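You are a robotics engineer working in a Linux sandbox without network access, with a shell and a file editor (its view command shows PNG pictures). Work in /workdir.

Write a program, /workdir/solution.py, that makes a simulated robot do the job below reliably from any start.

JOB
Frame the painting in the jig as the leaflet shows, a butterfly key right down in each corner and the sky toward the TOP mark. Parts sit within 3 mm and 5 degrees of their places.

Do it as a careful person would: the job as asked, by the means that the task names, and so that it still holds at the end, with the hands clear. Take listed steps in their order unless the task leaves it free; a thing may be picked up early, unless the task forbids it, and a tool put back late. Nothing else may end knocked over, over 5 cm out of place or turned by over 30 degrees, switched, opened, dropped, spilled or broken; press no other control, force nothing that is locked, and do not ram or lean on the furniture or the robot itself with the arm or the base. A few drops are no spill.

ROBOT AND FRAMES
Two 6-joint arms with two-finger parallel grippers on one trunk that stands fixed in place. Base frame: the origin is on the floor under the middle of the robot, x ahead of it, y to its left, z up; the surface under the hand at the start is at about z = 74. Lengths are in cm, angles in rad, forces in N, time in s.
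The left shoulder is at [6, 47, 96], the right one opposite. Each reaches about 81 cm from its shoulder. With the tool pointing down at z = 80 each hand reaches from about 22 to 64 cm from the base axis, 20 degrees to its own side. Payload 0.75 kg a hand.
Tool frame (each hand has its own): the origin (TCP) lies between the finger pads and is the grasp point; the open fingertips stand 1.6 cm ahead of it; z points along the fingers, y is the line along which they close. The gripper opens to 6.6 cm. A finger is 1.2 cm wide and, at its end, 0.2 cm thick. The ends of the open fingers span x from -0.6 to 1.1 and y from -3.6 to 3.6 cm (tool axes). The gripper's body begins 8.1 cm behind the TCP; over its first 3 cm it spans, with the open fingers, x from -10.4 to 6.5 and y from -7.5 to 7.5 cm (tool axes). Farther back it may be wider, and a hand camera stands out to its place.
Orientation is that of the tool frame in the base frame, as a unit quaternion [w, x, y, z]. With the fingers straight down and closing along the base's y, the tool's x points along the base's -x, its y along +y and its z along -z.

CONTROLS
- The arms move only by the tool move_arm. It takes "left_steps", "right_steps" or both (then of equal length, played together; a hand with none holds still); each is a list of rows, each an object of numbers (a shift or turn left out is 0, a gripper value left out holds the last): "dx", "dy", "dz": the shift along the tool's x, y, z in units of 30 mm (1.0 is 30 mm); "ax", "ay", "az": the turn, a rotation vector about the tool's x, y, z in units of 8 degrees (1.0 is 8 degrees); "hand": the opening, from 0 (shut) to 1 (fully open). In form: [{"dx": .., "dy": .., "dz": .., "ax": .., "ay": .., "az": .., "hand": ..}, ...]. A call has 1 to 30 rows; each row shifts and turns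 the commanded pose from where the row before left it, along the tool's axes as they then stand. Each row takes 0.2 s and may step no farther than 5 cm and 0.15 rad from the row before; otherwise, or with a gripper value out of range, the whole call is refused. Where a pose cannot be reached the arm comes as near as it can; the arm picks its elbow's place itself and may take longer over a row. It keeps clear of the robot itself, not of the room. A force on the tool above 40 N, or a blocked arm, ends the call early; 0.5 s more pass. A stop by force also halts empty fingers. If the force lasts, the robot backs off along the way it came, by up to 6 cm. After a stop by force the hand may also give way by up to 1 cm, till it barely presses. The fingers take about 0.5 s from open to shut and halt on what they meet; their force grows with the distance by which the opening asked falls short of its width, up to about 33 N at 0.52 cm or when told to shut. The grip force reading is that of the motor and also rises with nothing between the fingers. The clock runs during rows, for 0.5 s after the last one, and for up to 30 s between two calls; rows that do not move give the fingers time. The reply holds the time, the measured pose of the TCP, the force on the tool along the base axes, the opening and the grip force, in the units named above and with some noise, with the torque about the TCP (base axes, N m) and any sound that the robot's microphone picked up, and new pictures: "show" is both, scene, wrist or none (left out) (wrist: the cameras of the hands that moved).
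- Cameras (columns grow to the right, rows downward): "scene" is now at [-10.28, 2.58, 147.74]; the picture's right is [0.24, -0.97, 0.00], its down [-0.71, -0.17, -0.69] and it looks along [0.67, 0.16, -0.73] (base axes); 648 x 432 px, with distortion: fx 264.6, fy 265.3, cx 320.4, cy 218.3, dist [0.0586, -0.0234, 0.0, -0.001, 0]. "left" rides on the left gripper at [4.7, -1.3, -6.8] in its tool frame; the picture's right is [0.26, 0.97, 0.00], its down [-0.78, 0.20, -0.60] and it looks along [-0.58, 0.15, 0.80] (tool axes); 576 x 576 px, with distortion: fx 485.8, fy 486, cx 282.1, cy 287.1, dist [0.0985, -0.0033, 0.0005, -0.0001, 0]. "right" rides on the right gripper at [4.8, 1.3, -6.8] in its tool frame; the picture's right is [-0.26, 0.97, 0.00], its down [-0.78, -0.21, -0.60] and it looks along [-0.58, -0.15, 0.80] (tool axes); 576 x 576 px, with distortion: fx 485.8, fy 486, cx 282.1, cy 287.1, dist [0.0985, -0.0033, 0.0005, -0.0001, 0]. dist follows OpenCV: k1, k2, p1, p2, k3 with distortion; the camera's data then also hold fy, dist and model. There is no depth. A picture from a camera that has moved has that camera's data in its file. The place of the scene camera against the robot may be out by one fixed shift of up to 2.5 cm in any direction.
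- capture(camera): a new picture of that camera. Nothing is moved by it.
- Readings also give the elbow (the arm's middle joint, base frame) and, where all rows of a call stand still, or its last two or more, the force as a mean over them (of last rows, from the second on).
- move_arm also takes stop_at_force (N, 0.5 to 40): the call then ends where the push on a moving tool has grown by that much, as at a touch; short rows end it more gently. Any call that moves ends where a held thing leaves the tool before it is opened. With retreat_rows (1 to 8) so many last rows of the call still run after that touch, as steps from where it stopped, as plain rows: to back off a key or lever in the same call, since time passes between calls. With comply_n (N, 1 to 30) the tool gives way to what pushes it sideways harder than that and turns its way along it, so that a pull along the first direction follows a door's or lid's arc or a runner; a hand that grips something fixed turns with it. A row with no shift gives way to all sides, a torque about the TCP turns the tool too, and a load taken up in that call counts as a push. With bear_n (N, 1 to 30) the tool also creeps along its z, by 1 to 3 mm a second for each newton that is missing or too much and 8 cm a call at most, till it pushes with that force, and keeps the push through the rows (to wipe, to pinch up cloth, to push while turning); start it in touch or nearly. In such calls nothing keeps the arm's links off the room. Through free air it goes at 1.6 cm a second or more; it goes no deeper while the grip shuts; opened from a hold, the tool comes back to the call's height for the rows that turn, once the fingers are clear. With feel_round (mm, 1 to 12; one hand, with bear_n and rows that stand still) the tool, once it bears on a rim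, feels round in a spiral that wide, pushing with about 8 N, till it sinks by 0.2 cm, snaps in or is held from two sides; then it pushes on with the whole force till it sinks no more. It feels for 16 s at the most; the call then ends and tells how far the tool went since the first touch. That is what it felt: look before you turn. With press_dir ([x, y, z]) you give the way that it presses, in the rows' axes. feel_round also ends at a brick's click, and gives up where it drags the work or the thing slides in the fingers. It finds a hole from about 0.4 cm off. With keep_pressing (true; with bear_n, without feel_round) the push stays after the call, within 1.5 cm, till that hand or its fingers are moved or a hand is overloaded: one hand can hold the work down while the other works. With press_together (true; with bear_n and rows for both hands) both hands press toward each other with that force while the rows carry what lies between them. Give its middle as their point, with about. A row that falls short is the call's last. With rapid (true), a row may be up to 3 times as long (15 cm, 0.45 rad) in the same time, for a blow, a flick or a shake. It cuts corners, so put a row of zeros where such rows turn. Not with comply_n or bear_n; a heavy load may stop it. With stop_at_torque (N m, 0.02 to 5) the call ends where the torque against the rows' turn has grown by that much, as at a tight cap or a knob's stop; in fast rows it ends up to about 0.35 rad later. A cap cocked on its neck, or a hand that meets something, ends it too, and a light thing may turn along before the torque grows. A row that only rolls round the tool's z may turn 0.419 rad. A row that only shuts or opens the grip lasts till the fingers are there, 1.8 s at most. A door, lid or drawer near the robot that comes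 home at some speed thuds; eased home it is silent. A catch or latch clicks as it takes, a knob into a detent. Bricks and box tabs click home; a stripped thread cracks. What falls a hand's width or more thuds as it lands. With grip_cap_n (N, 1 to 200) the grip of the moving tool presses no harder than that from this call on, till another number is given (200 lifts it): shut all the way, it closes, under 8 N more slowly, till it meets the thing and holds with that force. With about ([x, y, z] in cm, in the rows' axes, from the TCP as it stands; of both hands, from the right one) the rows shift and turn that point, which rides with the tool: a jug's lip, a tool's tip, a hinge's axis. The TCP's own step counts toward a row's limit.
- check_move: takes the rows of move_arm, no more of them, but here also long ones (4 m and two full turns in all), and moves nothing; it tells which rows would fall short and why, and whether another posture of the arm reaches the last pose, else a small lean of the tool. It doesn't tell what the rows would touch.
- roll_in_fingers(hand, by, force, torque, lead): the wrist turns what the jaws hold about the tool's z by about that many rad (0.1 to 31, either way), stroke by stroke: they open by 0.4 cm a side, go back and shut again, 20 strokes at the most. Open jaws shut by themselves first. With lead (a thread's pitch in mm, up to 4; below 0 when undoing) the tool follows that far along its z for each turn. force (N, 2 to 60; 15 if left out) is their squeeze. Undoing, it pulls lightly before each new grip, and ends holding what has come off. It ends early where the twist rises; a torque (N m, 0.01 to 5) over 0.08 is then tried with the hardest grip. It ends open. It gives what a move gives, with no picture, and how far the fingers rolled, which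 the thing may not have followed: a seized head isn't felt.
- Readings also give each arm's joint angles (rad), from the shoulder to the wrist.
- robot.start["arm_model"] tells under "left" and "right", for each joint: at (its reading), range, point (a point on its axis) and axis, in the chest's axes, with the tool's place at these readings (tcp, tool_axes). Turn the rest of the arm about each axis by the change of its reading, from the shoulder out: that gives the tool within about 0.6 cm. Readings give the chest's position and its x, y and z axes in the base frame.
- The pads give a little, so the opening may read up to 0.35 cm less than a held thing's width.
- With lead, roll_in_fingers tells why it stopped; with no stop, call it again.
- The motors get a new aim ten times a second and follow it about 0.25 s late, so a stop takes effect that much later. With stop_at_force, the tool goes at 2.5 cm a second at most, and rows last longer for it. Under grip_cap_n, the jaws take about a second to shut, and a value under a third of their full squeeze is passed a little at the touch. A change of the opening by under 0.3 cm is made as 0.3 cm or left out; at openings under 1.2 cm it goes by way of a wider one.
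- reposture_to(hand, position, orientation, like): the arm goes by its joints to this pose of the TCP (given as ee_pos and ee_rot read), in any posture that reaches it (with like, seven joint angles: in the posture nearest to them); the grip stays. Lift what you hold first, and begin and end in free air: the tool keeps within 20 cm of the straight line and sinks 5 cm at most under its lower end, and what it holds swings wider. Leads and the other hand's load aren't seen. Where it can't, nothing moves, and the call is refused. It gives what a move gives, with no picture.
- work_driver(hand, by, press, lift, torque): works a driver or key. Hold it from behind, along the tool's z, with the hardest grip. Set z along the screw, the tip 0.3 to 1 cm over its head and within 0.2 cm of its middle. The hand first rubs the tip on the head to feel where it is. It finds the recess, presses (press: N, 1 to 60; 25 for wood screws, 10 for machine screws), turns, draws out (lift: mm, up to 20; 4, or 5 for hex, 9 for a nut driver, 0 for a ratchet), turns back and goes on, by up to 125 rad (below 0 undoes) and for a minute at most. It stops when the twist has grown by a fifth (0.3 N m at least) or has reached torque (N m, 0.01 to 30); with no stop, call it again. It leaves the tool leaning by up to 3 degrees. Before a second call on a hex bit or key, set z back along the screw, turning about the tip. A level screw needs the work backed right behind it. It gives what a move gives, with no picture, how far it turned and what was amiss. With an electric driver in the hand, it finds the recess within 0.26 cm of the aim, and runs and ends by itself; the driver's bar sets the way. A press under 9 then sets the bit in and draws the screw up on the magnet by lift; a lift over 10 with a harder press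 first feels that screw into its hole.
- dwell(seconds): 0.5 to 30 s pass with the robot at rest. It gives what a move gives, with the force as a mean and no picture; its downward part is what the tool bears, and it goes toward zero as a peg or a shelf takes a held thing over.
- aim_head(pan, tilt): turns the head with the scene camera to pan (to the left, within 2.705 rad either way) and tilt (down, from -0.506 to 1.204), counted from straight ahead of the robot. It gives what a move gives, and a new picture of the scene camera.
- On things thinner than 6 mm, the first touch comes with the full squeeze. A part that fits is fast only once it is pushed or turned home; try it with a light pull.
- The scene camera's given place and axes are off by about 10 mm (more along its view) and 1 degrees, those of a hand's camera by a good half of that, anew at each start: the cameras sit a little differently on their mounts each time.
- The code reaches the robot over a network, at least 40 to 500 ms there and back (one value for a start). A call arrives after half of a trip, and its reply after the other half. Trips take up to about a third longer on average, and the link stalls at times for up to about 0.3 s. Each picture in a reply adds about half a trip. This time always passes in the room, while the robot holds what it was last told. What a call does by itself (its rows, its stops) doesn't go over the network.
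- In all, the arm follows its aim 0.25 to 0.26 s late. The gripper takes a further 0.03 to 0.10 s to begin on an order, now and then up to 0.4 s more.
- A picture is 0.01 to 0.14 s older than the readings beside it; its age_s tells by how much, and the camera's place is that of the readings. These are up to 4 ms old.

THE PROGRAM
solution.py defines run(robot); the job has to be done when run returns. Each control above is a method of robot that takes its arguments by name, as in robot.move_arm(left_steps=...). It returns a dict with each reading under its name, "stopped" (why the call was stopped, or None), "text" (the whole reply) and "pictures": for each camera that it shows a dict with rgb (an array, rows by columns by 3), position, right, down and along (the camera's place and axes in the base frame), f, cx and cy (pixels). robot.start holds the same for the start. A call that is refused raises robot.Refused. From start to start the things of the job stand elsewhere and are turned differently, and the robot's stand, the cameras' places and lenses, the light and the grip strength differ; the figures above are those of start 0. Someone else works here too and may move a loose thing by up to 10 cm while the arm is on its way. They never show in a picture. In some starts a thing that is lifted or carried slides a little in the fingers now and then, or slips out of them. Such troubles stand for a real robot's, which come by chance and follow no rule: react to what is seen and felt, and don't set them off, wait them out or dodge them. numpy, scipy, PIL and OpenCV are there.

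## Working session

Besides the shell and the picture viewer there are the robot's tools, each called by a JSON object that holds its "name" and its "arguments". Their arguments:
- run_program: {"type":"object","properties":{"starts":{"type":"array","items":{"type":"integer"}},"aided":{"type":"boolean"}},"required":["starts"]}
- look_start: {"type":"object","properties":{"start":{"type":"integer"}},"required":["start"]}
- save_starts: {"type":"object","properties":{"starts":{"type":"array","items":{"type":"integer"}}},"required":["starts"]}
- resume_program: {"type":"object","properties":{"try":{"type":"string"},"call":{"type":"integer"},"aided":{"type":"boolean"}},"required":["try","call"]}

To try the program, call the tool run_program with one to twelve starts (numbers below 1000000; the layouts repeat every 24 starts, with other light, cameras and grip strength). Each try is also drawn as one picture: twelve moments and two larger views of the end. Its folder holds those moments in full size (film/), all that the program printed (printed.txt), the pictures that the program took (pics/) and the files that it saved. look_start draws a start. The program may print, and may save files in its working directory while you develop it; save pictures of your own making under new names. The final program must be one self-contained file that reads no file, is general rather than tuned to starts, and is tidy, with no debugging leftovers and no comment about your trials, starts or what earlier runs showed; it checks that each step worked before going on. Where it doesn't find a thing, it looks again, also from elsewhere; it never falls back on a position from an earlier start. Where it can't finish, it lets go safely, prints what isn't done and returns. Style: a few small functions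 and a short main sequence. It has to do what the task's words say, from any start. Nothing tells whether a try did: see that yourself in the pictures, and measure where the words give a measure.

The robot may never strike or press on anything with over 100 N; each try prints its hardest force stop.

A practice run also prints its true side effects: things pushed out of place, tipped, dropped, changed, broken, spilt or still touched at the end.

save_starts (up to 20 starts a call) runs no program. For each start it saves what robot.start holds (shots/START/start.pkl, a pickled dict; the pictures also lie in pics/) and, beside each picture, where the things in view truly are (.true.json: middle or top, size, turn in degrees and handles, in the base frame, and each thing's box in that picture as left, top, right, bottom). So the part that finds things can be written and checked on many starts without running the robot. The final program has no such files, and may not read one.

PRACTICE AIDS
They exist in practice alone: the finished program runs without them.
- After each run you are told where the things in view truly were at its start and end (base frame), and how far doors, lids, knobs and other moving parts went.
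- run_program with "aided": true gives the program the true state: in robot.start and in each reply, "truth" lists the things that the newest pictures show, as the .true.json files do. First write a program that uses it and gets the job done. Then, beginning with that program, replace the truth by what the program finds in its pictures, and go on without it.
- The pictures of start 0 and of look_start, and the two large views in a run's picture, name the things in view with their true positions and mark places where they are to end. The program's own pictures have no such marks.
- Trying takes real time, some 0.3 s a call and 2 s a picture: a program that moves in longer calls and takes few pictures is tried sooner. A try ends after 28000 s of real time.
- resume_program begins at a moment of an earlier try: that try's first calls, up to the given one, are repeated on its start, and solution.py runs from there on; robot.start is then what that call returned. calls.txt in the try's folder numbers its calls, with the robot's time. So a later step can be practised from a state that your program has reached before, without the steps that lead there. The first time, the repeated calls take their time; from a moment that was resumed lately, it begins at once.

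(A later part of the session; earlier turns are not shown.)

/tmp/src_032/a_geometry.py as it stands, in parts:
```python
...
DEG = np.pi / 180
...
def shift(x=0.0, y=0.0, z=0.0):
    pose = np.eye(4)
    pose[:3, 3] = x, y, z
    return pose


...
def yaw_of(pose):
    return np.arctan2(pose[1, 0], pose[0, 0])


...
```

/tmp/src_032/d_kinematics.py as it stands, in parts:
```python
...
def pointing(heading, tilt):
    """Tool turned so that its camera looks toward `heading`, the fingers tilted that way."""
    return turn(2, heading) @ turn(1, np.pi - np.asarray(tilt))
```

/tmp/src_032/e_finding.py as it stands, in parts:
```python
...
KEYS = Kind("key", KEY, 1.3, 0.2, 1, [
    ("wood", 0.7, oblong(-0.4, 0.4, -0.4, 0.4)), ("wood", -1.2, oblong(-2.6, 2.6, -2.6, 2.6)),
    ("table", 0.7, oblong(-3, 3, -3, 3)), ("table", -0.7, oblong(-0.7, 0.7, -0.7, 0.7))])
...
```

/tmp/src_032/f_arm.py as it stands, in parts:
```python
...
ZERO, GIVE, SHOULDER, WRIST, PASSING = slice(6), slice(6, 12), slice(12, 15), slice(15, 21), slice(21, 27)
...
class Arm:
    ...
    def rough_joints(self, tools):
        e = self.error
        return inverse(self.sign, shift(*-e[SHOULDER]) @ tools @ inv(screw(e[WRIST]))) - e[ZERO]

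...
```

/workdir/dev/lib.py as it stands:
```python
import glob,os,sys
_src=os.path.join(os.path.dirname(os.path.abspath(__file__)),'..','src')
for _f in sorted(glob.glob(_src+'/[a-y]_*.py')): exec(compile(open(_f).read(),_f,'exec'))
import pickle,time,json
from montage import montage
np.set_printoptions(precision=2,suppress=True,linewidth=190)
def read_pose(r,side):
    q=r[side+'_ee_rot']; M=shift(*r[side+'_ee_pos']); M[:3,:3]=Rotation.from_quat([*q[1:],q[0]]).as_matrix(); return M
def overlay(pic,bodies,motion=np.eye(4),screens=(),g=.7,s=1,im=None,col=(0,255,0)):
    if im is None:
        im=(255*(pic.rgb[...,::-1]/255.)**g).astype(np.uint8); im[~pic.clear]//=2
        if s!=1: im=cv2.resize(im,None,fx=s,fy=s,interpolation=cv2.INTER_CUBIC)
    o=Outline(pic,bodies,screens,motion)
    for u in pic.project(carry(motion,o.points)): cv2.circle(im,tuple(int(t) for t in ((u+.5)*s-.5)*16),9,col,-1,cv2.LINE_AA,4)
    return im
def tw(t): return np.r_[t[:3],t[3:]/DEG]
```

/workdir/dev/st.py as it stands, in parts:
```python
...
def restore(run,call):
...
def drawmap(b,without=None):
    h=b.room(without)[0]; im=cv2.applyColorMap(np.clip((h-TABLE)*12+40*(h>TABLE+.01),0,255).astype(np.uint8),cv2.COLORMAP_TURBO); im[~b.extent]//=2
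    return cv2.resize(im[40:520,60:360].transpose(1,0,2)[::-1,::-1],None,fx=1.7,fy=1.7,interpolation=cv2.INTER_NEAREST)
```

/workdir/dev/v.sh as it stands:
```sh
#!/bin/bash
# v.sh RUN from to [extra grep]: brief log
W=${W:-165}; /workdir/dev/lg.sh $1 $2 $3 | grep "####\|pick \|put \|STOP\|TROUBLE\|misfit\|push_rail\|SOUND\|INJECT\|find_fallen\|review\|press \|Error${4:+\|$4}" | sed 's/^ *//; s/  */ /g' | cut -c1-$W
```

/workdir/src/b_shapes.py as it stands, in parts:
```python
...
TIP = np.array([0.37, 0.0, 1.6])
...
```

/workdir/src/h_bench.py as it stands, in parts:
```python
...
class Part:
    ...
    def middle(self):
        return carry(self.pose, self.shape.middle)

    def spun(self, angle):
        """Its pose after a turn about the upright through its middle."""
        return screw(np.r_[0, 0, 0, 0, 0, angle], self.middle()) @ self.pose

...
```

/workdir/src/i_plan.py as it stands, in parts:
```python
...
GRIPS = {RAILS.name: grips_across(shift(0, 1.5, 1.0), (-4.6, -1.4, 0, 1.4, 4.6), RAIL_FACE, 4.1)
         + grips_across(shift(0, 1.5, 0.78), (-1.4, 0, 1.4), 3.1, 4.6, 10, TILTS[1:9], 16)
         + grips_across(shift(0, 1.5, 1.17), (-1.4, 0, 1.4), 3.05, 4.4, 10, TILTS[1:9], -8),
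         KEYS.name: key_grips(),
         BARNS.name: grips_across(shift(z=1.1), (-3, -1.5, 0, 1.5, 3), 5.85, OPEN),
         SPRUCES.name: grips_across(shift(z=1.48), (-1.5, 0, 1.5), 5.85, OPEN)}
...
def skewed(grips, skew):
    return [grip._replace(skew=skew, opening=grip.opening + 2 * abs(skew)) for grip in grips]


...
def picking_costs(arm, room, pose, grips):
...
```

```bash
cd /workdir; W=190 dev/v.sh 033_start111 300 600 "look_at\|inspect" | head -150; echo; W=190 dev/v.sh 033_start110 330 600 "look_at\|inspect\|survey" | head -60; cat src/j_search.py
```

```text
[307] press 18 [33.97 -4.19 77.6 ]
[317] =misfit [0.05 0. ] off (0.04 0.00 0.00 y-0.7 t0.0) []
[317] #### fill bottom left key t=663 real=703
[317] pick right key (62.14 -23.53 74.00 y168.1 t0.0) tilt -35 x -0.6 w 1.1 h 1.0
[332] put bottom left key (33.84 10.96 75.80 y-134.7 t0.0)
[351] TROUBLE the key slipped out
[351] #### fill bottom left key t=730 real=776
[353] find_fallen key [33.89 10.98 77.94]
[359] =find_fallen ['(34.25 10.48 76.81 y-134.5 t5.6) mid [34.32 10.44 77.6 ]'] | truth []
[359] =misfit [0.74 1.09] off (0.02 0.59 1.01 y0.3 t5.6) []
[359] pick left key (34.25 10.48 76.81 y-134.5 t5.6) tilt -10 x -0.0 w 2.2 h 0.9
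[361] TROUBLE the key is not where it was
[361] #### fill bottom left key t=770 real=844
[361] find_fallen key [34.32 10.44 77.6 ]
[365] =find_fallen ['(33.76 10.98 76.82 y-134.7 t1.8) mid [33.79 10.99 77.62]'] | truth []
[365] =misfit [0.09 1.07] off (-0.03 -0.07 1.02 y0.0 t1.8) []
[365] press 18 [33.79 10.91 77.6 ]
[381] #### fill bottom left key t=831 real=943
[381] find_fallen key [33.85 10.91 76.6 ]
[390] =find_fallen [] | truth []
[393] inspect [46. 48.8 74.8]
[395] =inspect b?[ 33.6 -26.8] s?[ 34.8 -14.4]
[395] inspect [35 18]
[397] =inspect b?[ 33.6 -26.8] s?[ 34.8 -14.4]
[397] inspect [35 0]
[399] =inspect b?[ 33.6 -26.8] s?[ 34.8 -14.4]
[399] inspect [51 18]
[401] =inspect b?[ 33.6 -26.8] s?[ 34.8 -14.4]
[401] inspect [51 0]
[404] =inspect b?[ 33.6 -26.8] s?[ 34.8 -14.4]
[404] inspect [35 36]
[407] =inspect b?[ 33.6 -26.8] s?[ 34.8 -14.4]
[407] inspect [ 35 -18]
[410] =inspect s[ 34.8 -14. ] b?[ 33.6 -26.8]
[410] inspect [51 36]
[413] =inspect s[ 34.8 -14. ] b?[ 33.6 -26.8]
[413] inspect [ 51 -18]
[416] =inspect s[ 34.7 -14. ] b?[ 33.6 -26.8]
[416] inspect [67 18]
[419] =inspect s[ 34.7 -14. ] b?[ 33.6 -26.8]
[419] inspect [67 0]
[421] =inspect s[ 34.7 -14. ] b?[ 33.6 -26.8]
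[421] inspect [67 36]
[423] =inspect s[ 34.7 -14. ] b?[ 33.6 -26.8]
[423] inspect [ 67 -18]
[426] =inspect s[ 34.7 -14. ] b?[ 33.6 -26.8]
[426] inspect [ 35 -36]
[428] =inspect s[ 34.7 -14. ] b?[ 33.6 -26.8]
[428] inspect [ 51 -36]
[430] =inspect s[ 34.7 -14. ] b?[ 33.6 -26.8]
[430] inspect [ 67 -36]
[432] =inspect s[ 34.7 -14. ] b?[ 33.6 -26.8]
[432] #### fill bottom left key t=1040 real=1244
[435] inspect [46. 48.8 74.8]
[437] =inspect s[ 34.7 -14. ] b?[ 33.6 -26.8]
[437] inspect [35 18]
[439] =inspect s[ 34.7 -14. ] b?[ 33.6 -26.8]
[439] inspect [35 0]
[441] =inspect s[ 34.7 -14. ] b?[ 33.6 -26.8]
[441] inspect [51 18]
[443] =inspect s[ 34.7 -14. ] b?[ 33.6 -26.8]
[443] inspect [51 0]
[446] =inspect s[ 34.7 -14. ] b?[ 33.6 -26.8]
[446] inspect [35 36]
[449] =inspect s[ 34.7 -14. ] b?[ 33.6 -26.8]
[449] inspect [ 35 -18]
[452] =inspect s[ 34.8 -14. ] b?[ 33.6 -26.8]
[452] inspect [51 36]
[455] =inspect s[ 34.8 -14. ] b?[ 33.6 -26.8]
[455] inspect [ 51 -18]
[458] =inspect s[ 34.7 -14. ] b?[ 33.6 -26.8]
[458] inspect [67 18]
[461] =inspect s[ 34.7 -14. ] b?[ 33.6 -26.8]
[461] inspect [67 0]
[463] =inspect s[ 34.7 -14. ] b?[ 33.6 -26.8]
[463] inspect [67 36]
[465] =inspect s[ 34.7 -14. ] b?[ 33.6 -26.8]
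[465] inspect [ 67 -18]
[468] =inspect s[ 34.7 -14. ] b?[ 33.6 -26.8]
[468] inspect [ 35 -36]
[470] =inspect s[ 34.7 -14. ] k[ 34. -30.5]
[470] pick right key (33.98 -30.50 74.65 y-40.4 t90.0) tilt 60 x 0.0 w 2.2 h 0.7
[472] TROUBLE the key is not where it was
[472] #### fill bottom left key t=1177 real=1391
[472] inspect [ 34.5 -29.89 74.65]
[474] =inspect s[ 34.7 -14. ]
[477] inspect [46. 48.8 74.8]
[479] =inspect s[ 34.7 -14. ] b?[ 33.6 -26.8]
[479] inspect [ 35 -36]
[482] =inspect s[ 34.7 -14. ] b?[ 33.6 -26.8]
[482] inspect [ 35 -18]
[484] =inspect s[ 34.8 -14. ] b[ 33.6 -26.7]
[484] inspect [ 51 -36]
[486] =inspect s[ 34.8 -14. ] b[ 33.6 -26.7]
[486] inspect [ 51 -18]
[488] =inspect s[ 34.8 -14. ] b[ 33.6 -26.7]
[488] inspect [35 0]
[490] =inspect s[ 34.8 -14. ] b[ 33.6 -26.7]
[490] inspect [ 67 -36]
[492] =inspect s[ 34.8 -14. ] b[ 33.6 -26.7]
[492] inspect [51 0]
[494] =inspect s[ 34.8 -14. ] b[ 33.6 -26.7]
[494] inspect [ 67 -18]
[496] =inspect s[ 34.8 -14. ] b[ 33.6 -26.7]
[496] inspect [67 0]
[498] =inspect s[ 34.8 -14. ] b[ 33.6 -26.7]
[498] inspect [35 18]
[501] =inspect s[ 34.8 -14. ] b[ 33.6 -26.7]
[501] inspect [51 18]
[503] =inspect s[ 34.8 -14. ] b[ 33.6 -26.7]
[503] inspect [67 18]
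[505] =inspect s[ 34.8 -14. ] b[ 33.6 -26.7]
[505] inspect [35 36]
[507] =inspect s[ 34.8 -14. ] b[ 33.6 -26.7]
[507] inspect [51 36]
[509] =inspect s[ 34.8 -14. ] b[ 33.6 -26.7]
[509] inspect [67 36]
[511] =inspect s[ 34.8 -14. ] b[ 33.6 -26.7]
[511] #### fill bottom left key t=1287 real=1516
[514] inspect [46. 48.8 74.8]
[516] =inspect s[ 34.8 -14. ] b[ 33.6 -26.7] k?[53.4 38.2]
[516] inspect [53.4 38.2 74.8]
[518] =inspect s[ 34.8 -14. ] b[ 33.6 -26.7]
[518] inspect [ 35 -36]
[521] =inspect s[ 34.8 -14. ] b[ 33.6 -26.7]
[521] inspect [ 35 -18]
[523] =inspect s[ 34.8 -14. ] b[ 33.6 -26.7]
[523] inspect [ 51 -36]
[525] =inspect s[ 34.8 -14. ] b[ 33.6 -26.7]
[525] inspect [ 51 -18]
[527] =inspect s[ 34.8 -14. ] b[ 33.6 -26.7]
[527] inspect [35 0]
[529] =inspect s[ 34.8 -14. ] b[ 33.6 -26.7]
[529] inspect [ 67 -36]
[531] =inspect s[ 34.8 -14. ] b[ 33.6 -26.7]
[531] inspect [51 0]
[533] =inspect s[ 34.8 -14. ] b[ 33.6 -26.7]
[533] inspect [ 67 -18]
[535] =inspect s[ 34.8 -14. ] b[ 33.6 -26.7]
[535] inspect [67 0]
[537] =inspect s[ 34.8 -14. ] b[ 33.6 -26.7]
[537] inspect [35 18]
[540] =inspect s[ 34.8 -14. ] b[ 33.6 -26.7]
[540] inspect [51 18]
[542] =inspect s[ 34.8 -14. ] b[ 33.6 -26.7]
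[542] inspect [67 18]
[544] =inspect s[ 34.8 -14. ] b[ 33.6 -26.7]
[544] inspect [35 36]
[546] =inspect s[ 34.8 -14. ] b[ 33.6 -26.7]
[546] inspect [51 36]

[330] put bottom right key (45.19 -13.17 75.80 y-44.9 t0.0)
[342] press 18 [ 45.16 -13.29 77.6 ]
[354] =misfit [0.06 0. ] off (-0.04 -0.02 0.00 y1.2 t0.0) []
[354] #### fill bottom left key t=761 real=810
[357] =survey (52.63 -5.58 75.20 y0.3 t0.0)k[ 79.3 -40. ] b?[ 52. -35.6] s?[ 43.6 -25.6]
[357] inspect [51 36]
[359] =inspect k[ 79.3 -40. ] b?[ 52. -35.6] s?[ 43.6 -25.6]
[359] inspect [35 36]
[361] =inspect k[ 79.3 -40. ] b?[ 52. -35.6] s?[ 43.6 -25.6]
[361] inspect [51 18]
[363] =inspect k[ 79.3 -40. ] b?[ 52. -35.6] s?[ 43.6 -25.6]
[363] inspect [35 18]
[365] =inspect k[ 79.3 -40. ] b?[ 52. -35.6] s?[ 43.6 -25.6]
[365] inspect [67 36]
[367] =inspect k[ 79.3 -40. ] b?[ 52. -35.6] s?[ 43.6 -25.6]
[367] inspect [67 18]
[369] =inspect k[ 79.3 -40. ] b?[ 52. -35.6] s?[ 43.6 -25.6]
[369] inspect [51 0]
[371] =inspect k[ 79.3 -40. ] b?[ 52. -35.6] s?[ 43.6 -25.6]
[371] inspect [35 0]
[373] =inspect k[ 79.3 -40. ] b?[ 52. -35.6] s?[ 43.6 -25.6]
[373] inspect [67 0]
[375] =inspect k[ 79.3 -40. ] b?[ 52. -35.6] s?[ 43.6 -25.6] r[ 81.1 -22.3]
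[375] inspect [ 51 -18]
[378] =inspect k[ 79.3 -40. ] r[ 81.1 -22.3] b?[ 52. -35.6] s?[ 43.6 -25.6]
[378] inspect [ 35 -18]
[380] =inspect k[ 79.3 -40. ] r[ 81.1 -22.3] b?[ 52. -35.6] s?[ 43.6 -25.6]
[380] inspect [ 67 -18]
[382] =inspect k[ 79.3 -40. ] r[ 81.1 -22.3] b?[ 52. -35.6] s?[ 43.6 -25.6]
[382] inspect [ 51 -36]
[384] =inspect k[ 79.3 -40. ] r[ 81.1 -22.3] b[ 51.6 -35.5] s?[ 43.6 -25.6]
[384] inspect [ 35 -36]
[386] =inspect k[ 79.3 -40. ] r[ 81.1 -22.3] b[ 51.6 -35.5] s[ 43.6 -25.2]
[386] inspect [ 67 -36]
[388] =inspect k[ 79.3 -40. ] r[ 81.1 -22.3] b[ 51.6 -35.5] s[ 43.6 -25.2]
[388] #### fill bottom left key t=898 real=1071
[391] =survey (52.63 -5.58 75.20 y0.3 t0.0)k[ 79.3 -40. ] r[ 81.1 -22.3] b[ 51.6 -35.5] s[ 43.6 -25.2]
[391] inspect [51 36]
[393] =inspect k[ 79.3 -40. ] r[ 81.1 -22.3] b[ 51.6 -35.5] s[ 43.6 -25.2]
[393] inspect [35 36]
[395] =inspect k[ 79.3 -40. ] r[ 81.1 -22.3] b[ 51.6 -35.5] s[ 43.6 -25.2]
[395] inspect [51 18]
[397] =inspect k[ 79.3 -40. ] r[ 81.1 -22.3] b[ 51.6 -35.5] s[ 43.6 -25.2]
[397] inspect [35 18]
[399] =inspect k[ 79.3 -40. ] r[ 81.1 -22.3] b[ 51.6 -35.5] s[ 43.6 -25.2]
[399] inspect [67 36]
[401] =inspect k[ 79.3 -40. ] r[ 81.1 -22.3] b[ 51.6 -35.5] s[ 43.6 -25.2]
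[401] inspect [67 18]
[403] =inspect k[ 79.3 -40. ] r[ 81.1 -22.3] b[ 51.6 -35.5] s[ 43.6 -25.2]
[403] inspect [51 0]
[405] =inspect k[ 79.3 -40. ] r[ 81.1 -22.3] b[ 51.6 -35.5] s[ 43.6 -25.2]
[405] inspect [35 0]
[407] =inspect k[ 79.3 -40. ] r[ 81.1 -22.3] b[ 51.6 -35.5] s[ 43.6 -25.2]
[407] inspect [67 0]
[409] =inspect k[ 79.3 -40. ] r[ 81.2 -22.4] b[ 51.6 -35.5] s[ 43.6 -25.2]
[409] inspect [ 51 -18]
[412] =inspect k[ 79.3 -40. ] r[ 81.2 -22.4] b[ 51.6 -35.5] s[ 43.6 -25.2]
[412] inspect [ 35 -18]
[414] =inspect k[ 79.3 -40. ] r[ 81.2 -22.4] b[ 51.6 -35.5] s[ 43.6 -25.2]
[414] inspect [ 67 -18]
# ---------------------------------------------------------------- searching

KINDS = (BARNS, SPRUCES, RAILS, KEYS)
LIKELY = {BARNS.name: 0.45, SPRUCES.name: 0.42, RAILS.name: 0.55, KEYS.name: 0.45}  # least score of a hint
TURNS = {RAILS.name: (np.eye(4), shift(y=3.8) @ turn(2, np.pi)), KEYS.name: turn(2, np.arange(6) * 30 * DEG)}
LYING = [turn(2, yaw * DEG) @ turn(axis, np.pi / 2) for axis in (0, 1) for yaw in range(0, 360, 15)]
ANYHOW = [*LYING, *turn(2, np.arange(12) * 15 * DEG),
          *(screw(np.r_[0, 0, 0, spin]) for spin in Rotation.random(300, random_state=1).as_rotvec())]


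def round_about(point, reach):
    return point[0] - reach, point[0] + reach, point[1] - reach, point[1] + reach


def quartered(count):
    """The jig given some quarter turns about the middle of its plate."""
    return shift(0.9) @ turn(2, count * np.pi / 2) @ shift(-0.9)


def find_jig(picture, area, extent):
    """The jig's pose as a picture shows it, or None."""
    guess = spot(picture, JIGS, area, extent, floor=TABLE + PLATE, most=1)[0][1]
    tries = []
    for pose in (guess @ quartered(count) for count in range(4)):
        modes = np.r_[wobble(pose, [0.8, 0.8, 0], [0, 0, 3 * DEG]), wobble(picture.pose, 1.0, 1.2 * DEG)]
        fit = align([(picture, [Body(JIG, pose)], [])], modes)
        tries.append((fit.score + 0.04 * pose[0, 0], fit, pose))
    _, fit, pose = max(tries, key=lambda t: t[0])
    return fit.motion @ pose if matches(fit, 0.3) else None


def head_picture(bench):
    for arm in bench.arms:
        route(bench, arm, park_pose(arm))
    picture = Picture(bench.robot.aim_head(pan=0.0, tilt=0.85)["pictures"]["scene"])
    picture.pose = bench.head_fix @ picture.pose
    return picture


def survey(bench, picture):
    """Note from the head's picture where parts seem to lie and what else stands about."""
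    bench.loose = [part for part in bench.loose if part.doubt <= SEEN]
    bench.extent = area = table_extent(picture)
    for kind in KINDS:
        if kind is KEYS:
            bench.obstacles = obstacle_heights(picture, bench.extent, bench.bodies())
            area = area & (bench.obstacles < TABLE + 0.5)
        for _ in range(bench.missing(kind) + 2 * (kind is KEYS and bench.missing(kind) > 0)):
            score, pose = spot(picture, kind, WORKTOP, area, bench.bodies(), most=1)[0]
            if score > LIKELY[kind.name]:
                bench.loose.append(Part(kind, pose, GLIMPSED))


def meet_jig(bench, arm):
    """Let an arm learn from two or more views of the jig where it stands toward it."""
    views, last = 0, None
    for _ in range(6):
        last = vantage(bench, bench.jig.pose[:3, 3], 36 - 8 * (views > 0), [arm], last)[1]
        travel(bench, arm, last, OPEN)
        picture = arm.look()
        picture.blank(fingers(arm.tool(), arm.gap))
        if not views:
            seen = find_jig(picture, round_about(bench.jig.pose[:2, 3], 12), bench.extent | True)
            if seen is None:
                continue
            count = round(wrap(yaw_of(seen) - yaw_of(bench.jig.pose)) / (np.pi / 2))
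            bench.jig = Body(JIG, bench.jig.pose @ quartered(count))
            arm.learn(picture, align_from(picture, bench.jig, seen))
        check_hand(bench, arm, picture)
        views += picture.anchored
        if views == 2:
            return
    raise DeadEnd(f"the {arm.side} hand does not make out the jig")


def align_from(picture, body, seen):
    """The fit of a body that is known to show at about some other pose."""
    fit = align([(picture, [Body(body.shape, seen)], [])], wobble(seen, 0.2, 0.5 * DEG))
    return fit._replace(motion=fit.motion @ seen @ inv(body.pose), weight=fit.weight / 100)


def get_bearings(bench):
    for arm in bench.arms:
        arm.regain()
        arm.find_mount()
    for _ in range(3):
        picture = head_picture(bench)
        seen = find_jig(picture, WORKTOP, table_extent(picture))
        if seen is not None:
            break
    else:
        raise DeadEnd("the jig is not to be seen")
    bench.jig = Body(JIG, flattened(seen, TABLE + PLATE))
    bench.head_fix = bench.jig.pose @ inv(seen)
    picture.pose = bench.head_fix @ picture.pose
    survey(bench, picture)
    for arm in bench.arms:
        meet_jig(bench, arm)


def key_guesses(picture, middle, ways, most):
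    """Those of some ways for a key to lie near a point that fit a picture's edges best, each at its best spot."""
    steps, found = np.array(list(itertools.product(range(-20, 21, 2), repeat=2))), []
    for way in ways:
        pose = shift(*middle) @ way @ shift(*-KEY.middle)
        outline = Outline(picture, [Body(KEY, pose)], [], np.eye(4))
        merits = picture.edge_sum(picture.project(outline.points) + steps[:, None], outline.bins, 2)
        there = picture.on_plane(picture.project(middle) + steps[merits.argmax()], middle[2])[0]
        found.append((merits.max() / (len(outline.points) + 10), shift(*there - middle) @ pose))
    return [pose for _, pose in sorted(found, key=lambda pair: -pair[0])[:most]]


def first_guesses(picture, part):
    """Poses on the table from which to match a part that has been spotted by its colour."""
    guesses = [part.pose @ start for start in TURNS.get(part.kind.name, [np.eye(4)])]
    if part.kind is KEYS:
        guesses += [KEY.lowered(pose, TABLE) for pose in key_guesses(picture, part.middle(), LYING, 3)]
    return guesses


def look_at(bench, point, distance, unlike=None):
    arm, q = vantage(bench, point, distance, bench.arms, unlike)
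    travel(bench, arm, q, OPEN)
    return arm, observe(bench, arm)


def note_parts(bench, arm, picture, area):
    """Note afresh all parts that lie on the table in full view."""
    def in_view(part):
        return in_sight(picture, part, 12) > 0.8

    bench.loose = [part for part in bench.loose if not in_view(part)
                   or part.doubt <= SEEN and (not part.on_table() or check_part(bench, arm, picture, part))]
    for kind in KINDS:
        known = bench.known()
        for score, pose in spot(picture, kind, area, bench.extent, known, most=4):
            part = Part(kind, pose, 1.0)
            if score > 0.8 * LIKELY[kind.name] and in_view(part) and not overlaps(part, known, 0.4):
                hints = [b for b in bench.loose if b.doubt > SEEN and (overlaps(part, [b]) or overlaps(b, [part]))]
                bench.loose = [b for b in bench.loose if b not in hints]
                found = check_part(bench, arm, picture, part, first_guesses(picture, part))
                bench.loose += [part] if found else hints
                known += [part] * found


def inspect(bench, point, distance):
    """Look for parts round a spot on the table, if a hand can."""
    try:
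        arm, picture = look_at(bench, (*point[:2], TABLE), distance)
    except Trouble:
        return
    note_parts(bench, arm, picture, round_about(point, 0.7 * distance))


def blank_known(bench, picture):
    """Leave out the pixels that show the edges of known things, known keys, and the jig's bolts and label."""
    known, drawn = bench.known(), np.zeros(picture.rgb.shape[:2], np.uint8)
    u, v = picture.project(Outline(picture, known, [], np.eye(4)).points).round().astype(int).T
    drawn[v, u] = 1
    covered = picture.silhouette([Body(TRIMMINGS, bench.jig.pose), *(b for b in known if b.shape is KEY)], 3)
    picture.clear, picture.maps = picture.clear & ~covered & (cv2.dilate(drawn, disc(4)) == 0), {}


def odd_spots(bench, picture, near, most=9):
    """Points, just over whatever lies there, where a picture shows what nothing known accounts for."""
    blank_known(bench, picture)
    odd = picture.edge_map(1).max(0) ** 2 + 0.3 * pale_on_rails(bench, picture)
    odd = cv2.GaussianBlur(odd.astype(np.float32), (0, 0), 14)
    floors = raised(np.full_like(bench.obstacles, TABLE), bench.known())
    points = np.dstack([GRID, floors + 0.7])[bench.extent & (bench.obstacles < TABLE + 0.5)]
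    points = points[(np.abs(picture.project(points) - picture.size / 2) < picture.size / 2 - 20).all(1)]
    u, v = picture.project(points).round().astype(int).T
    merits = odd[v, u] / (1 + norm(points - near, axis=1) / 8)
    for _ in range(most * (len(points) > 0)):
        yield points[merits.argmax()]
        merits[norm(points - points[merits.argmax()], axis=1) < 1.8] = -1


def fallen_guesses(bench, picture, lost):
    """Sets of poses from which to match a part that has fallen: at an empty place, or anyhow and on anything."""
    kind = lost.kind
    for place in bench.unfilled():
        if place.kind is kind and set(bench.fitted) >= {rail.name for rail in place.rails}:
            if apart(bench.goal(place), lost.pose) < 6:
                yield 0.4, [shift(z=rise) @ bench.goal(place) for rise in (0, 0.5, 1)]
    if kind is KEYS:
        for middle in odd_spots(bench, picture, lost.middle()):
            yield 0.8, key_guesses(picture, middle, ANYHOW, 4)
        return
    alike = [body for body in bench.known() if body.shape is kind.shape]
    for _, pose in spot(picture, kind, round_about(lost.middle(), 14), bench.extent, alike, TABLE + PLATE, 2):
        yield 1.0, [shift(z=rise) @ pose @ start for start in TURNS.get(kind.name, [np.eye(4)]) for rise in (0, 0.8, 1.8)]


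def find_fallen(bench, lost):
    """Look from several sides for a part that has fallen, so that it is in nobody's way unseen."""
    before, last = bench.known(), None
    for distance in (20, 26, 22, 30) if lost.kind is KEYS else (28, 34, 28):
        arm, picture = look_at(bench, (*lost.middle()[:2], TABLE + PLATE), distance, last)
        note_parts(bench, arm, picture, round_about(lost.middle(), 0.7 * distance))
        for doubt, guesses in fallen_guesses(bench, picture, lost):
            part = Part(lost.kind, guesses[0], doubt)
            if bench.missing(lost.kind) > 0 and check_part(bench, arm, picture, part, guesses, flat=False):
                bench.loose.append(part)
                if not part.on_table():
                    return
        new = [part for part in bench.known() if part.shape is lost.shape and not any(part is b for b in before)]
        if bench.missing(lost.kind) <= 0 or any(p.pose[2, 2] < 0.9 or apart(p.pose, lost.pose) < 5 for p in new):
            return
        last = arm.q


def searches(bench, kind):
    """The loose parts of a kind as they turn up: by the hints at hand, by a new survey, by looking everywhere."""
    sweep = sorted(itertools.product((35, 51, 67), range(-36, 37, 18)), key=lambda p: norm(p - bench.lost_at[:2]))
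    for search in ["hints", "survey", *sweep]:
        if search == "survey":
            survey(bench, head_picture(bench))
        elif search != "hints":
            inspect(bench, search, 30)
        for hint in [part for part in bench.loose if part.kind is kind and part.doubt > SEEN]:
            if hint in bench.loose and bench.missing(kind) > 0:
                bench.loose.remove(hint)
                inspect(bench, hint.middle(), 20 if kind is KEYS else 27)
        if seen := [part for part in bench.loose if part.kind is kind and part.doubt <= SEEN]:
            yield seen


def next_leg(bench, place):
    """The next leg toward filling a place. What lies in the jig or askew goes first."""
    for parts in searches(bench, place.kind):
        if leg := plan(bench, [part for part in parts if not part.on_table()], place) or plan(bench, parts, place):
            return leg
    raise DeadEnd(f"no {place.kind.name} is to be had")
```

```bash
cd /workdir; ls runs/033_start110/ | head -30; cat dev/st.py; cat dev/t_feas2.py; cat src/d_kinematics.py
```

```text
calls.txt
film
film.png
fits.pkz
log.txt
pics
printed.txt
solution.py
state_143.pkz
state_147.pkz
state_192.pkz
state_241.pkz
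state_27.pkz
state_308.pkz
state_354.pkz
state_388.pkz
state_422.pkz
state_68.pkz
state_89.pkz
state_92.pkz
import sys; sys.path.insert(0,'/workdir/dev')
from lib import *
import zlib
def restore(run,call):
    st=pickle.loads(zlib.decompress(open(glob.glob('/workdir/runs/%s/state_%d.pkz'%(run,call))[0],'rb').read()))
    b=Bench.__new__(Bench); b.arms=[]
    def part(name,d):
        p=Part({k.name:k for k in KINDS}[name],d['pose'],d['doubt']); vars(p).update(d); return p
    for d in st['arms']:
        a=Arm.__new__(Arm); vars(a).update(d); a.held=None; b.arms.append(a)
    b.jig=Body(JIG,st['jig']); b.extent=np.unpackbits(st['extent']).reshape(GRID.shape[:2])>0
    b.obstacles=(st['obstacles']/5+TABLE).astype(np.float32); b.head_fix=st['head_fix']; b.lost_at,f,b.key_fell=st.get('more',(np.zeros(3),None,False)); b.fallen=[part(*p) for p in ([f] if isinstance(f,tuple) else f or [])]; b.setbacks=0
    b.loose=[part(*p) for p in st['loose']]; b.fitted={k:part(*p) for k,p in st['fitted'].items()}
    return b
def drawmap(b,without=None):
    h=b.room(without)[0]; im=cv2.applyColorMap(np.clip((h-TABLE)*12+40*(h>TABLE+.01),0,255).astype(np.uint8),cv2.COLORMAP_TURBO); im[~b.extent]//=2
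    return cv2.resize(im[40:520,60:360].transpose(1,0,2)[::-1,::-1],None,fx=1.7,fy=1.7,interpolation=cv2.INTER_NEAREST)
from tru import *
for run in sorted(sum((glob.glob('/workdir/runs/%s_*'%a) for a in sys.argv[1:]),[])):
    run=os.path.basename(run); start=int(run.split('start')[1]); b=restore(run,states(run)[-1]); b.fitted={}
    try: b.loose=true_parts(start,frame_fix(b,start))
    except Exception as e: print(start,e); continue
    out=[]
    for p in [p for p in b.loose if p.kind is RAILS]:
        g=GRIPS['rail']; room=b.room(p); c=np.min([picking_costs(a,room,p.pose,g) for a in b.arms],0)+[x.cost for x in g]; w=np.array([x.width for x in g])
        out.append('(%3.0f,%3.0f y%4.0f) '%(*p.middle()[:2],yaw_of(p.pose)/DEG)+'/'.join('%4.1f'%c[w==k].min() for k in (3.0,3.1,3.05)))
    print(start,' '.join(out))
# ---------------------------------------------------------------- kinematics

UPPER_ARM, UPPER_ARM_OFFSET, FOREARM, HAND = 30.0, 5.955, 30.0, 19.98
LOWEST = np.array([-3.03, -1.8, 0.33, -3.03, 0.15, -3.035])
HIGHEST = np.array([3.03, 1.215, 3.08, 3.03, 2.18, 3.035])
MASSES = ((1, 0.8, (2, 0, 20.6)), (2, 0.32, (0, 0, 10.5)), (3, 0.41, (0, 0, -4.9)),
          (4, 0.115, (0, 0, 4.7)), (5, 0.84, (-1, 0, 11)))


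def links(sign, q):
    """Poses of the six joints and of the tool; sign is 1 for the left arm, -1 for the right."""
    q = np.moveaxis(q, -1, 0)
    steps = [shift(6, 47 * sign, 96) @ turn(2, -sign * q[0]), turn(1, q[1]),
             shift(UPPER_ARM_OFFSET, 0, UPPER_ARM) @ turn(1, q[2]),
             shift(z=FOREARM) @ turn(2, -sign * q[3]), turn(1, q[4]),
             turn(2, -sign * q[5]), shift(z=HAND)]
    return list(itertools.accumulate(steps, np.matmul))


def forward(sign, q):
    return links(sign, q)[-1]


def jacobian(sign, q, point=np.zeros(3)):
    """Shift of a point of the tool and turn of the tool, in the base axes, for each joint's turn."""
    *joints, tool = links(sign, q)
    axes = np.array([j[:3, 1] if i in (1, 2, 4) else -sign * j[:3, 2] for i, j in enumerate(joints)])
    levers = carry(tool, point) - np.array([j[:3, 3] for j in joints])
    return np.c_[np.cross(axes, levers), axes].T


def weight_torques(sign, q):
    """Torque of the arm's own weight on each joint, in N m."""
    *joints, tool = links(sign, q)
    torques = np.zeros(6)
    for link, mass, centre in MASSES:
        lift = jacobian(sign, q, carry(inv(tool) @ joints[link], centre))[2]
        torques[:link + 1] -= 0.0981 * mass * lift[:link + 1]
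    return torques


def inverse(sign, tool):
    """Joint angles for a tool pose or a stack of them; not finite where it is out of reach."""
    wrist = tool[..., :3, 3] - HAND * tool[..., :3, 2] - [6, 47 * sign, 96]
    x, y, z = np.moveaxis(wrist, -1, 0)
    upper, offset = np.hypot(UPPER_ARM, UPPER_ARM_OFFSET), np.arctan2(UPPER_ARM_OFFSET, UPPER_ARM)
    cosine = ((wrist ** 2).sum(-1) - upper ** 2 - FOREARM ** 2) / (2 * upper * FOREARM)
    bend = np.arccos(np.where(np.abs(cosine) <= 1, cosine, np.nan))
    lean = np.arctan2(np.hypot(x, y), z) - np.arctan2(FOREARM * np.sin(bend), upper + FOREARM * cosine)
    heading = np.arctan2(y, x)
    rest = turn(1, -lean - bend) @ turn(2, -heading) @ tool
    return np.stack([-sign * heading, lean - offset, bend + offset,
                     -sign * np.arctan2(rest[..., 1, 2], rest[..., 0, 2]),
                     np.arccos(np.clip(rest[..., 2, 2], -1, 1)),
                     -sign * np.arctan2(rest[..., 2, 1], -rest[..., 2, 0])], -1)


def within_limits(q, margin=0.0):
    return ((q >= LOWEST + margin) & (q <= HIGHEST - margin)).all(-1)


def pointing(heading, tilt):
    """Tool turned so that its camera looks toward `heading`, the fingers tilted that way."""
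    return turn(2, heading) @ turn(1, np.pi - np.asarray(tilt))
```

```bash
cd /workdir/dev; cat > t_far.py <<'E'
from st import *
b=restore('033_start110',388)
print([ (p.kind.name,p.middle().round(1),round(yaw_of(p.pose)/DEG),p.doubt) for p in b.loose])
k=[p for p in b.loose if p.kind is KEYS][0]
a=b.arms[1]; print(a.error[SHOULDER], a.error[ZERO]/DEG)
room=b.room(k)
cv2.imwrite('m.png',drawmap(b))
for skew in (0,12,-12,24,-24):
    g=skewed(GRIPS['key'],skew*DEG)
    c=picking_costs(a,room,k.spun(skew*DEG),g)
    tools=k.spun(skew*DEG)@np.array([x.tool for x in g])
    q=a.rough_joints(tools)
    ok=np.isfinite(q).all(1)
    print(skew,np.isfinite(c).sum(),ok.sum(),[ (q[i].round(2),g[i].width) for i in np.flatnonzero(ok)][:8])
# any heading/tilt
for tilt in (30,35,40,45,50,55,60):
    out=[]
    for h in range(0,360,15):
        t=shift(*k.middle())@pointing(h*DEG,tilt*DEG)@shift(*-TIP)
        q=a.rough_joints(t)
        if np.isfinite(q).all(): out.append((h,q[2].round(2),q[1].round(2)))
    print(tilt,out)
E
python3 t_far.py
```

```text
[('key', array([ 79.3, -40. ,  74.8]), 147, 0.35), ('rail', array([ 82.6, -20.8,  74.9]), -46, 0.35), ('barn panel', array([ 51.6, -35.5,  75. ]), -10, 0.35), ('spruce panel', array([ 43.6, -25.2,  75. ]), 21, 0.35)]
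[ 2.24 -3.45  0.03] [ 2.34  0.56 -0.47 -6.43 -1.14  1.02]
0 0 0 []
12 0 2 [(array([ 0.23,  1.3 ,  0.54, -0.56,  0.76, -2.14]), 1.05), (array([ 0.23,  1.33,  0.48, -0.54,  0.8 ,  0.96]), 1.05)]
-12 0 0 []
24 0 7 [(array([ 0.18,  1.2 ,  0.76, -0.46,  0.53, -2.36]), 1.05), (array([ 0.17,  1.24,  0.62, -0.29,  0.67, -2.54]), 1.05), (array([ 0.17,  1.37,  0.31, -0.16,  0.91, -2.68]), 1.05), (array([ 0.17,  1.27,  0.56, -0.27,  0.71,  0.58]), 1.05), (array([ 0.18,  1.21,  0.72, -0.44,  0.55,  0.75]), 1.05), (array([ 0.17,  1.24,  0.62, -0.28,  0.68, -2.54]), 1.05), (array([ 0.17,  1.37,  0.32, -0.16,  0.91, -2.68]), 1.05)]
-24 0 5 [(array([0.  , 1.24, 0.66, 0.77, 0.65, 2.18]), 2.17), (array([0.01, 1.31, 0.48, 0.59, 0.8 , 2.36]), 2.17), (array([ 0.02,  1.34,  0.41,  0.56,  0.83, -0.74]), 2.17), (array([ 0.  ,  1.25,  0.63,  0.74,  0.66, -0.93]), 2.17), (array([0.01, 1.3 , 0.49, 0.59, 0.8 , 2.36]), 2.17)]
30 []
35 [(0, np.float64(0.49), np.float64(1.28)), (15, np.float64(0.51), np.float64(1.27))]
40 [(0, np.float64(0.73), np.float64(1.18)), (15, np.float64(0.74), np.float64(1.18)), (30, np.float64(0.58), np.float64(1.25)), (345, np.float64(0.54), np.float64(1.27))]
45 [(0, np.float64(0.87), np.float64(1.14)), (15, np.float64(0.88), np.float64(1.13)), (30, np.float64(0.75), np.float64(1.19)), (345, np.float64(0.72), np.float64(1.21))]
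50 [(0, np.float64(0.97), np.float64(1.11)), (15, np.float64(0.98), np.float64(1.11)), (30, np.float64(0.86), np.float64(1.17)), (45, np.float64(0.5), np.float64(1.34)), (330, np.float64(0.39), np.float64(1.39)), (345, np.float64(0.83), np.float64(1.18))]
55 [(0, np.float64(1.05), np.float64(1.1)), (15, np.float64(1.06), np.float64(1.1)), (30, np.float64(0.94), np.float64(1.15)), (45, np.float64(0.62), np.float64(1.31)), (330, np.float64(0.54), np.float64(1.34)), (345, np.float64(0.91), np.float64(1.17))]
60 [(0, np.float64(1.11), np.float64(1.11)), (15, np.float64(1.12), np.float64(1.1)), (30, np.float64(0.99), np.float64(1.16)), (45, np.float64(0.68), np.float64(1.3)), (330, np.float64(0.61), np.float64(1.33)), (345, np.float64(0.97), np.float64(1.17))]
```

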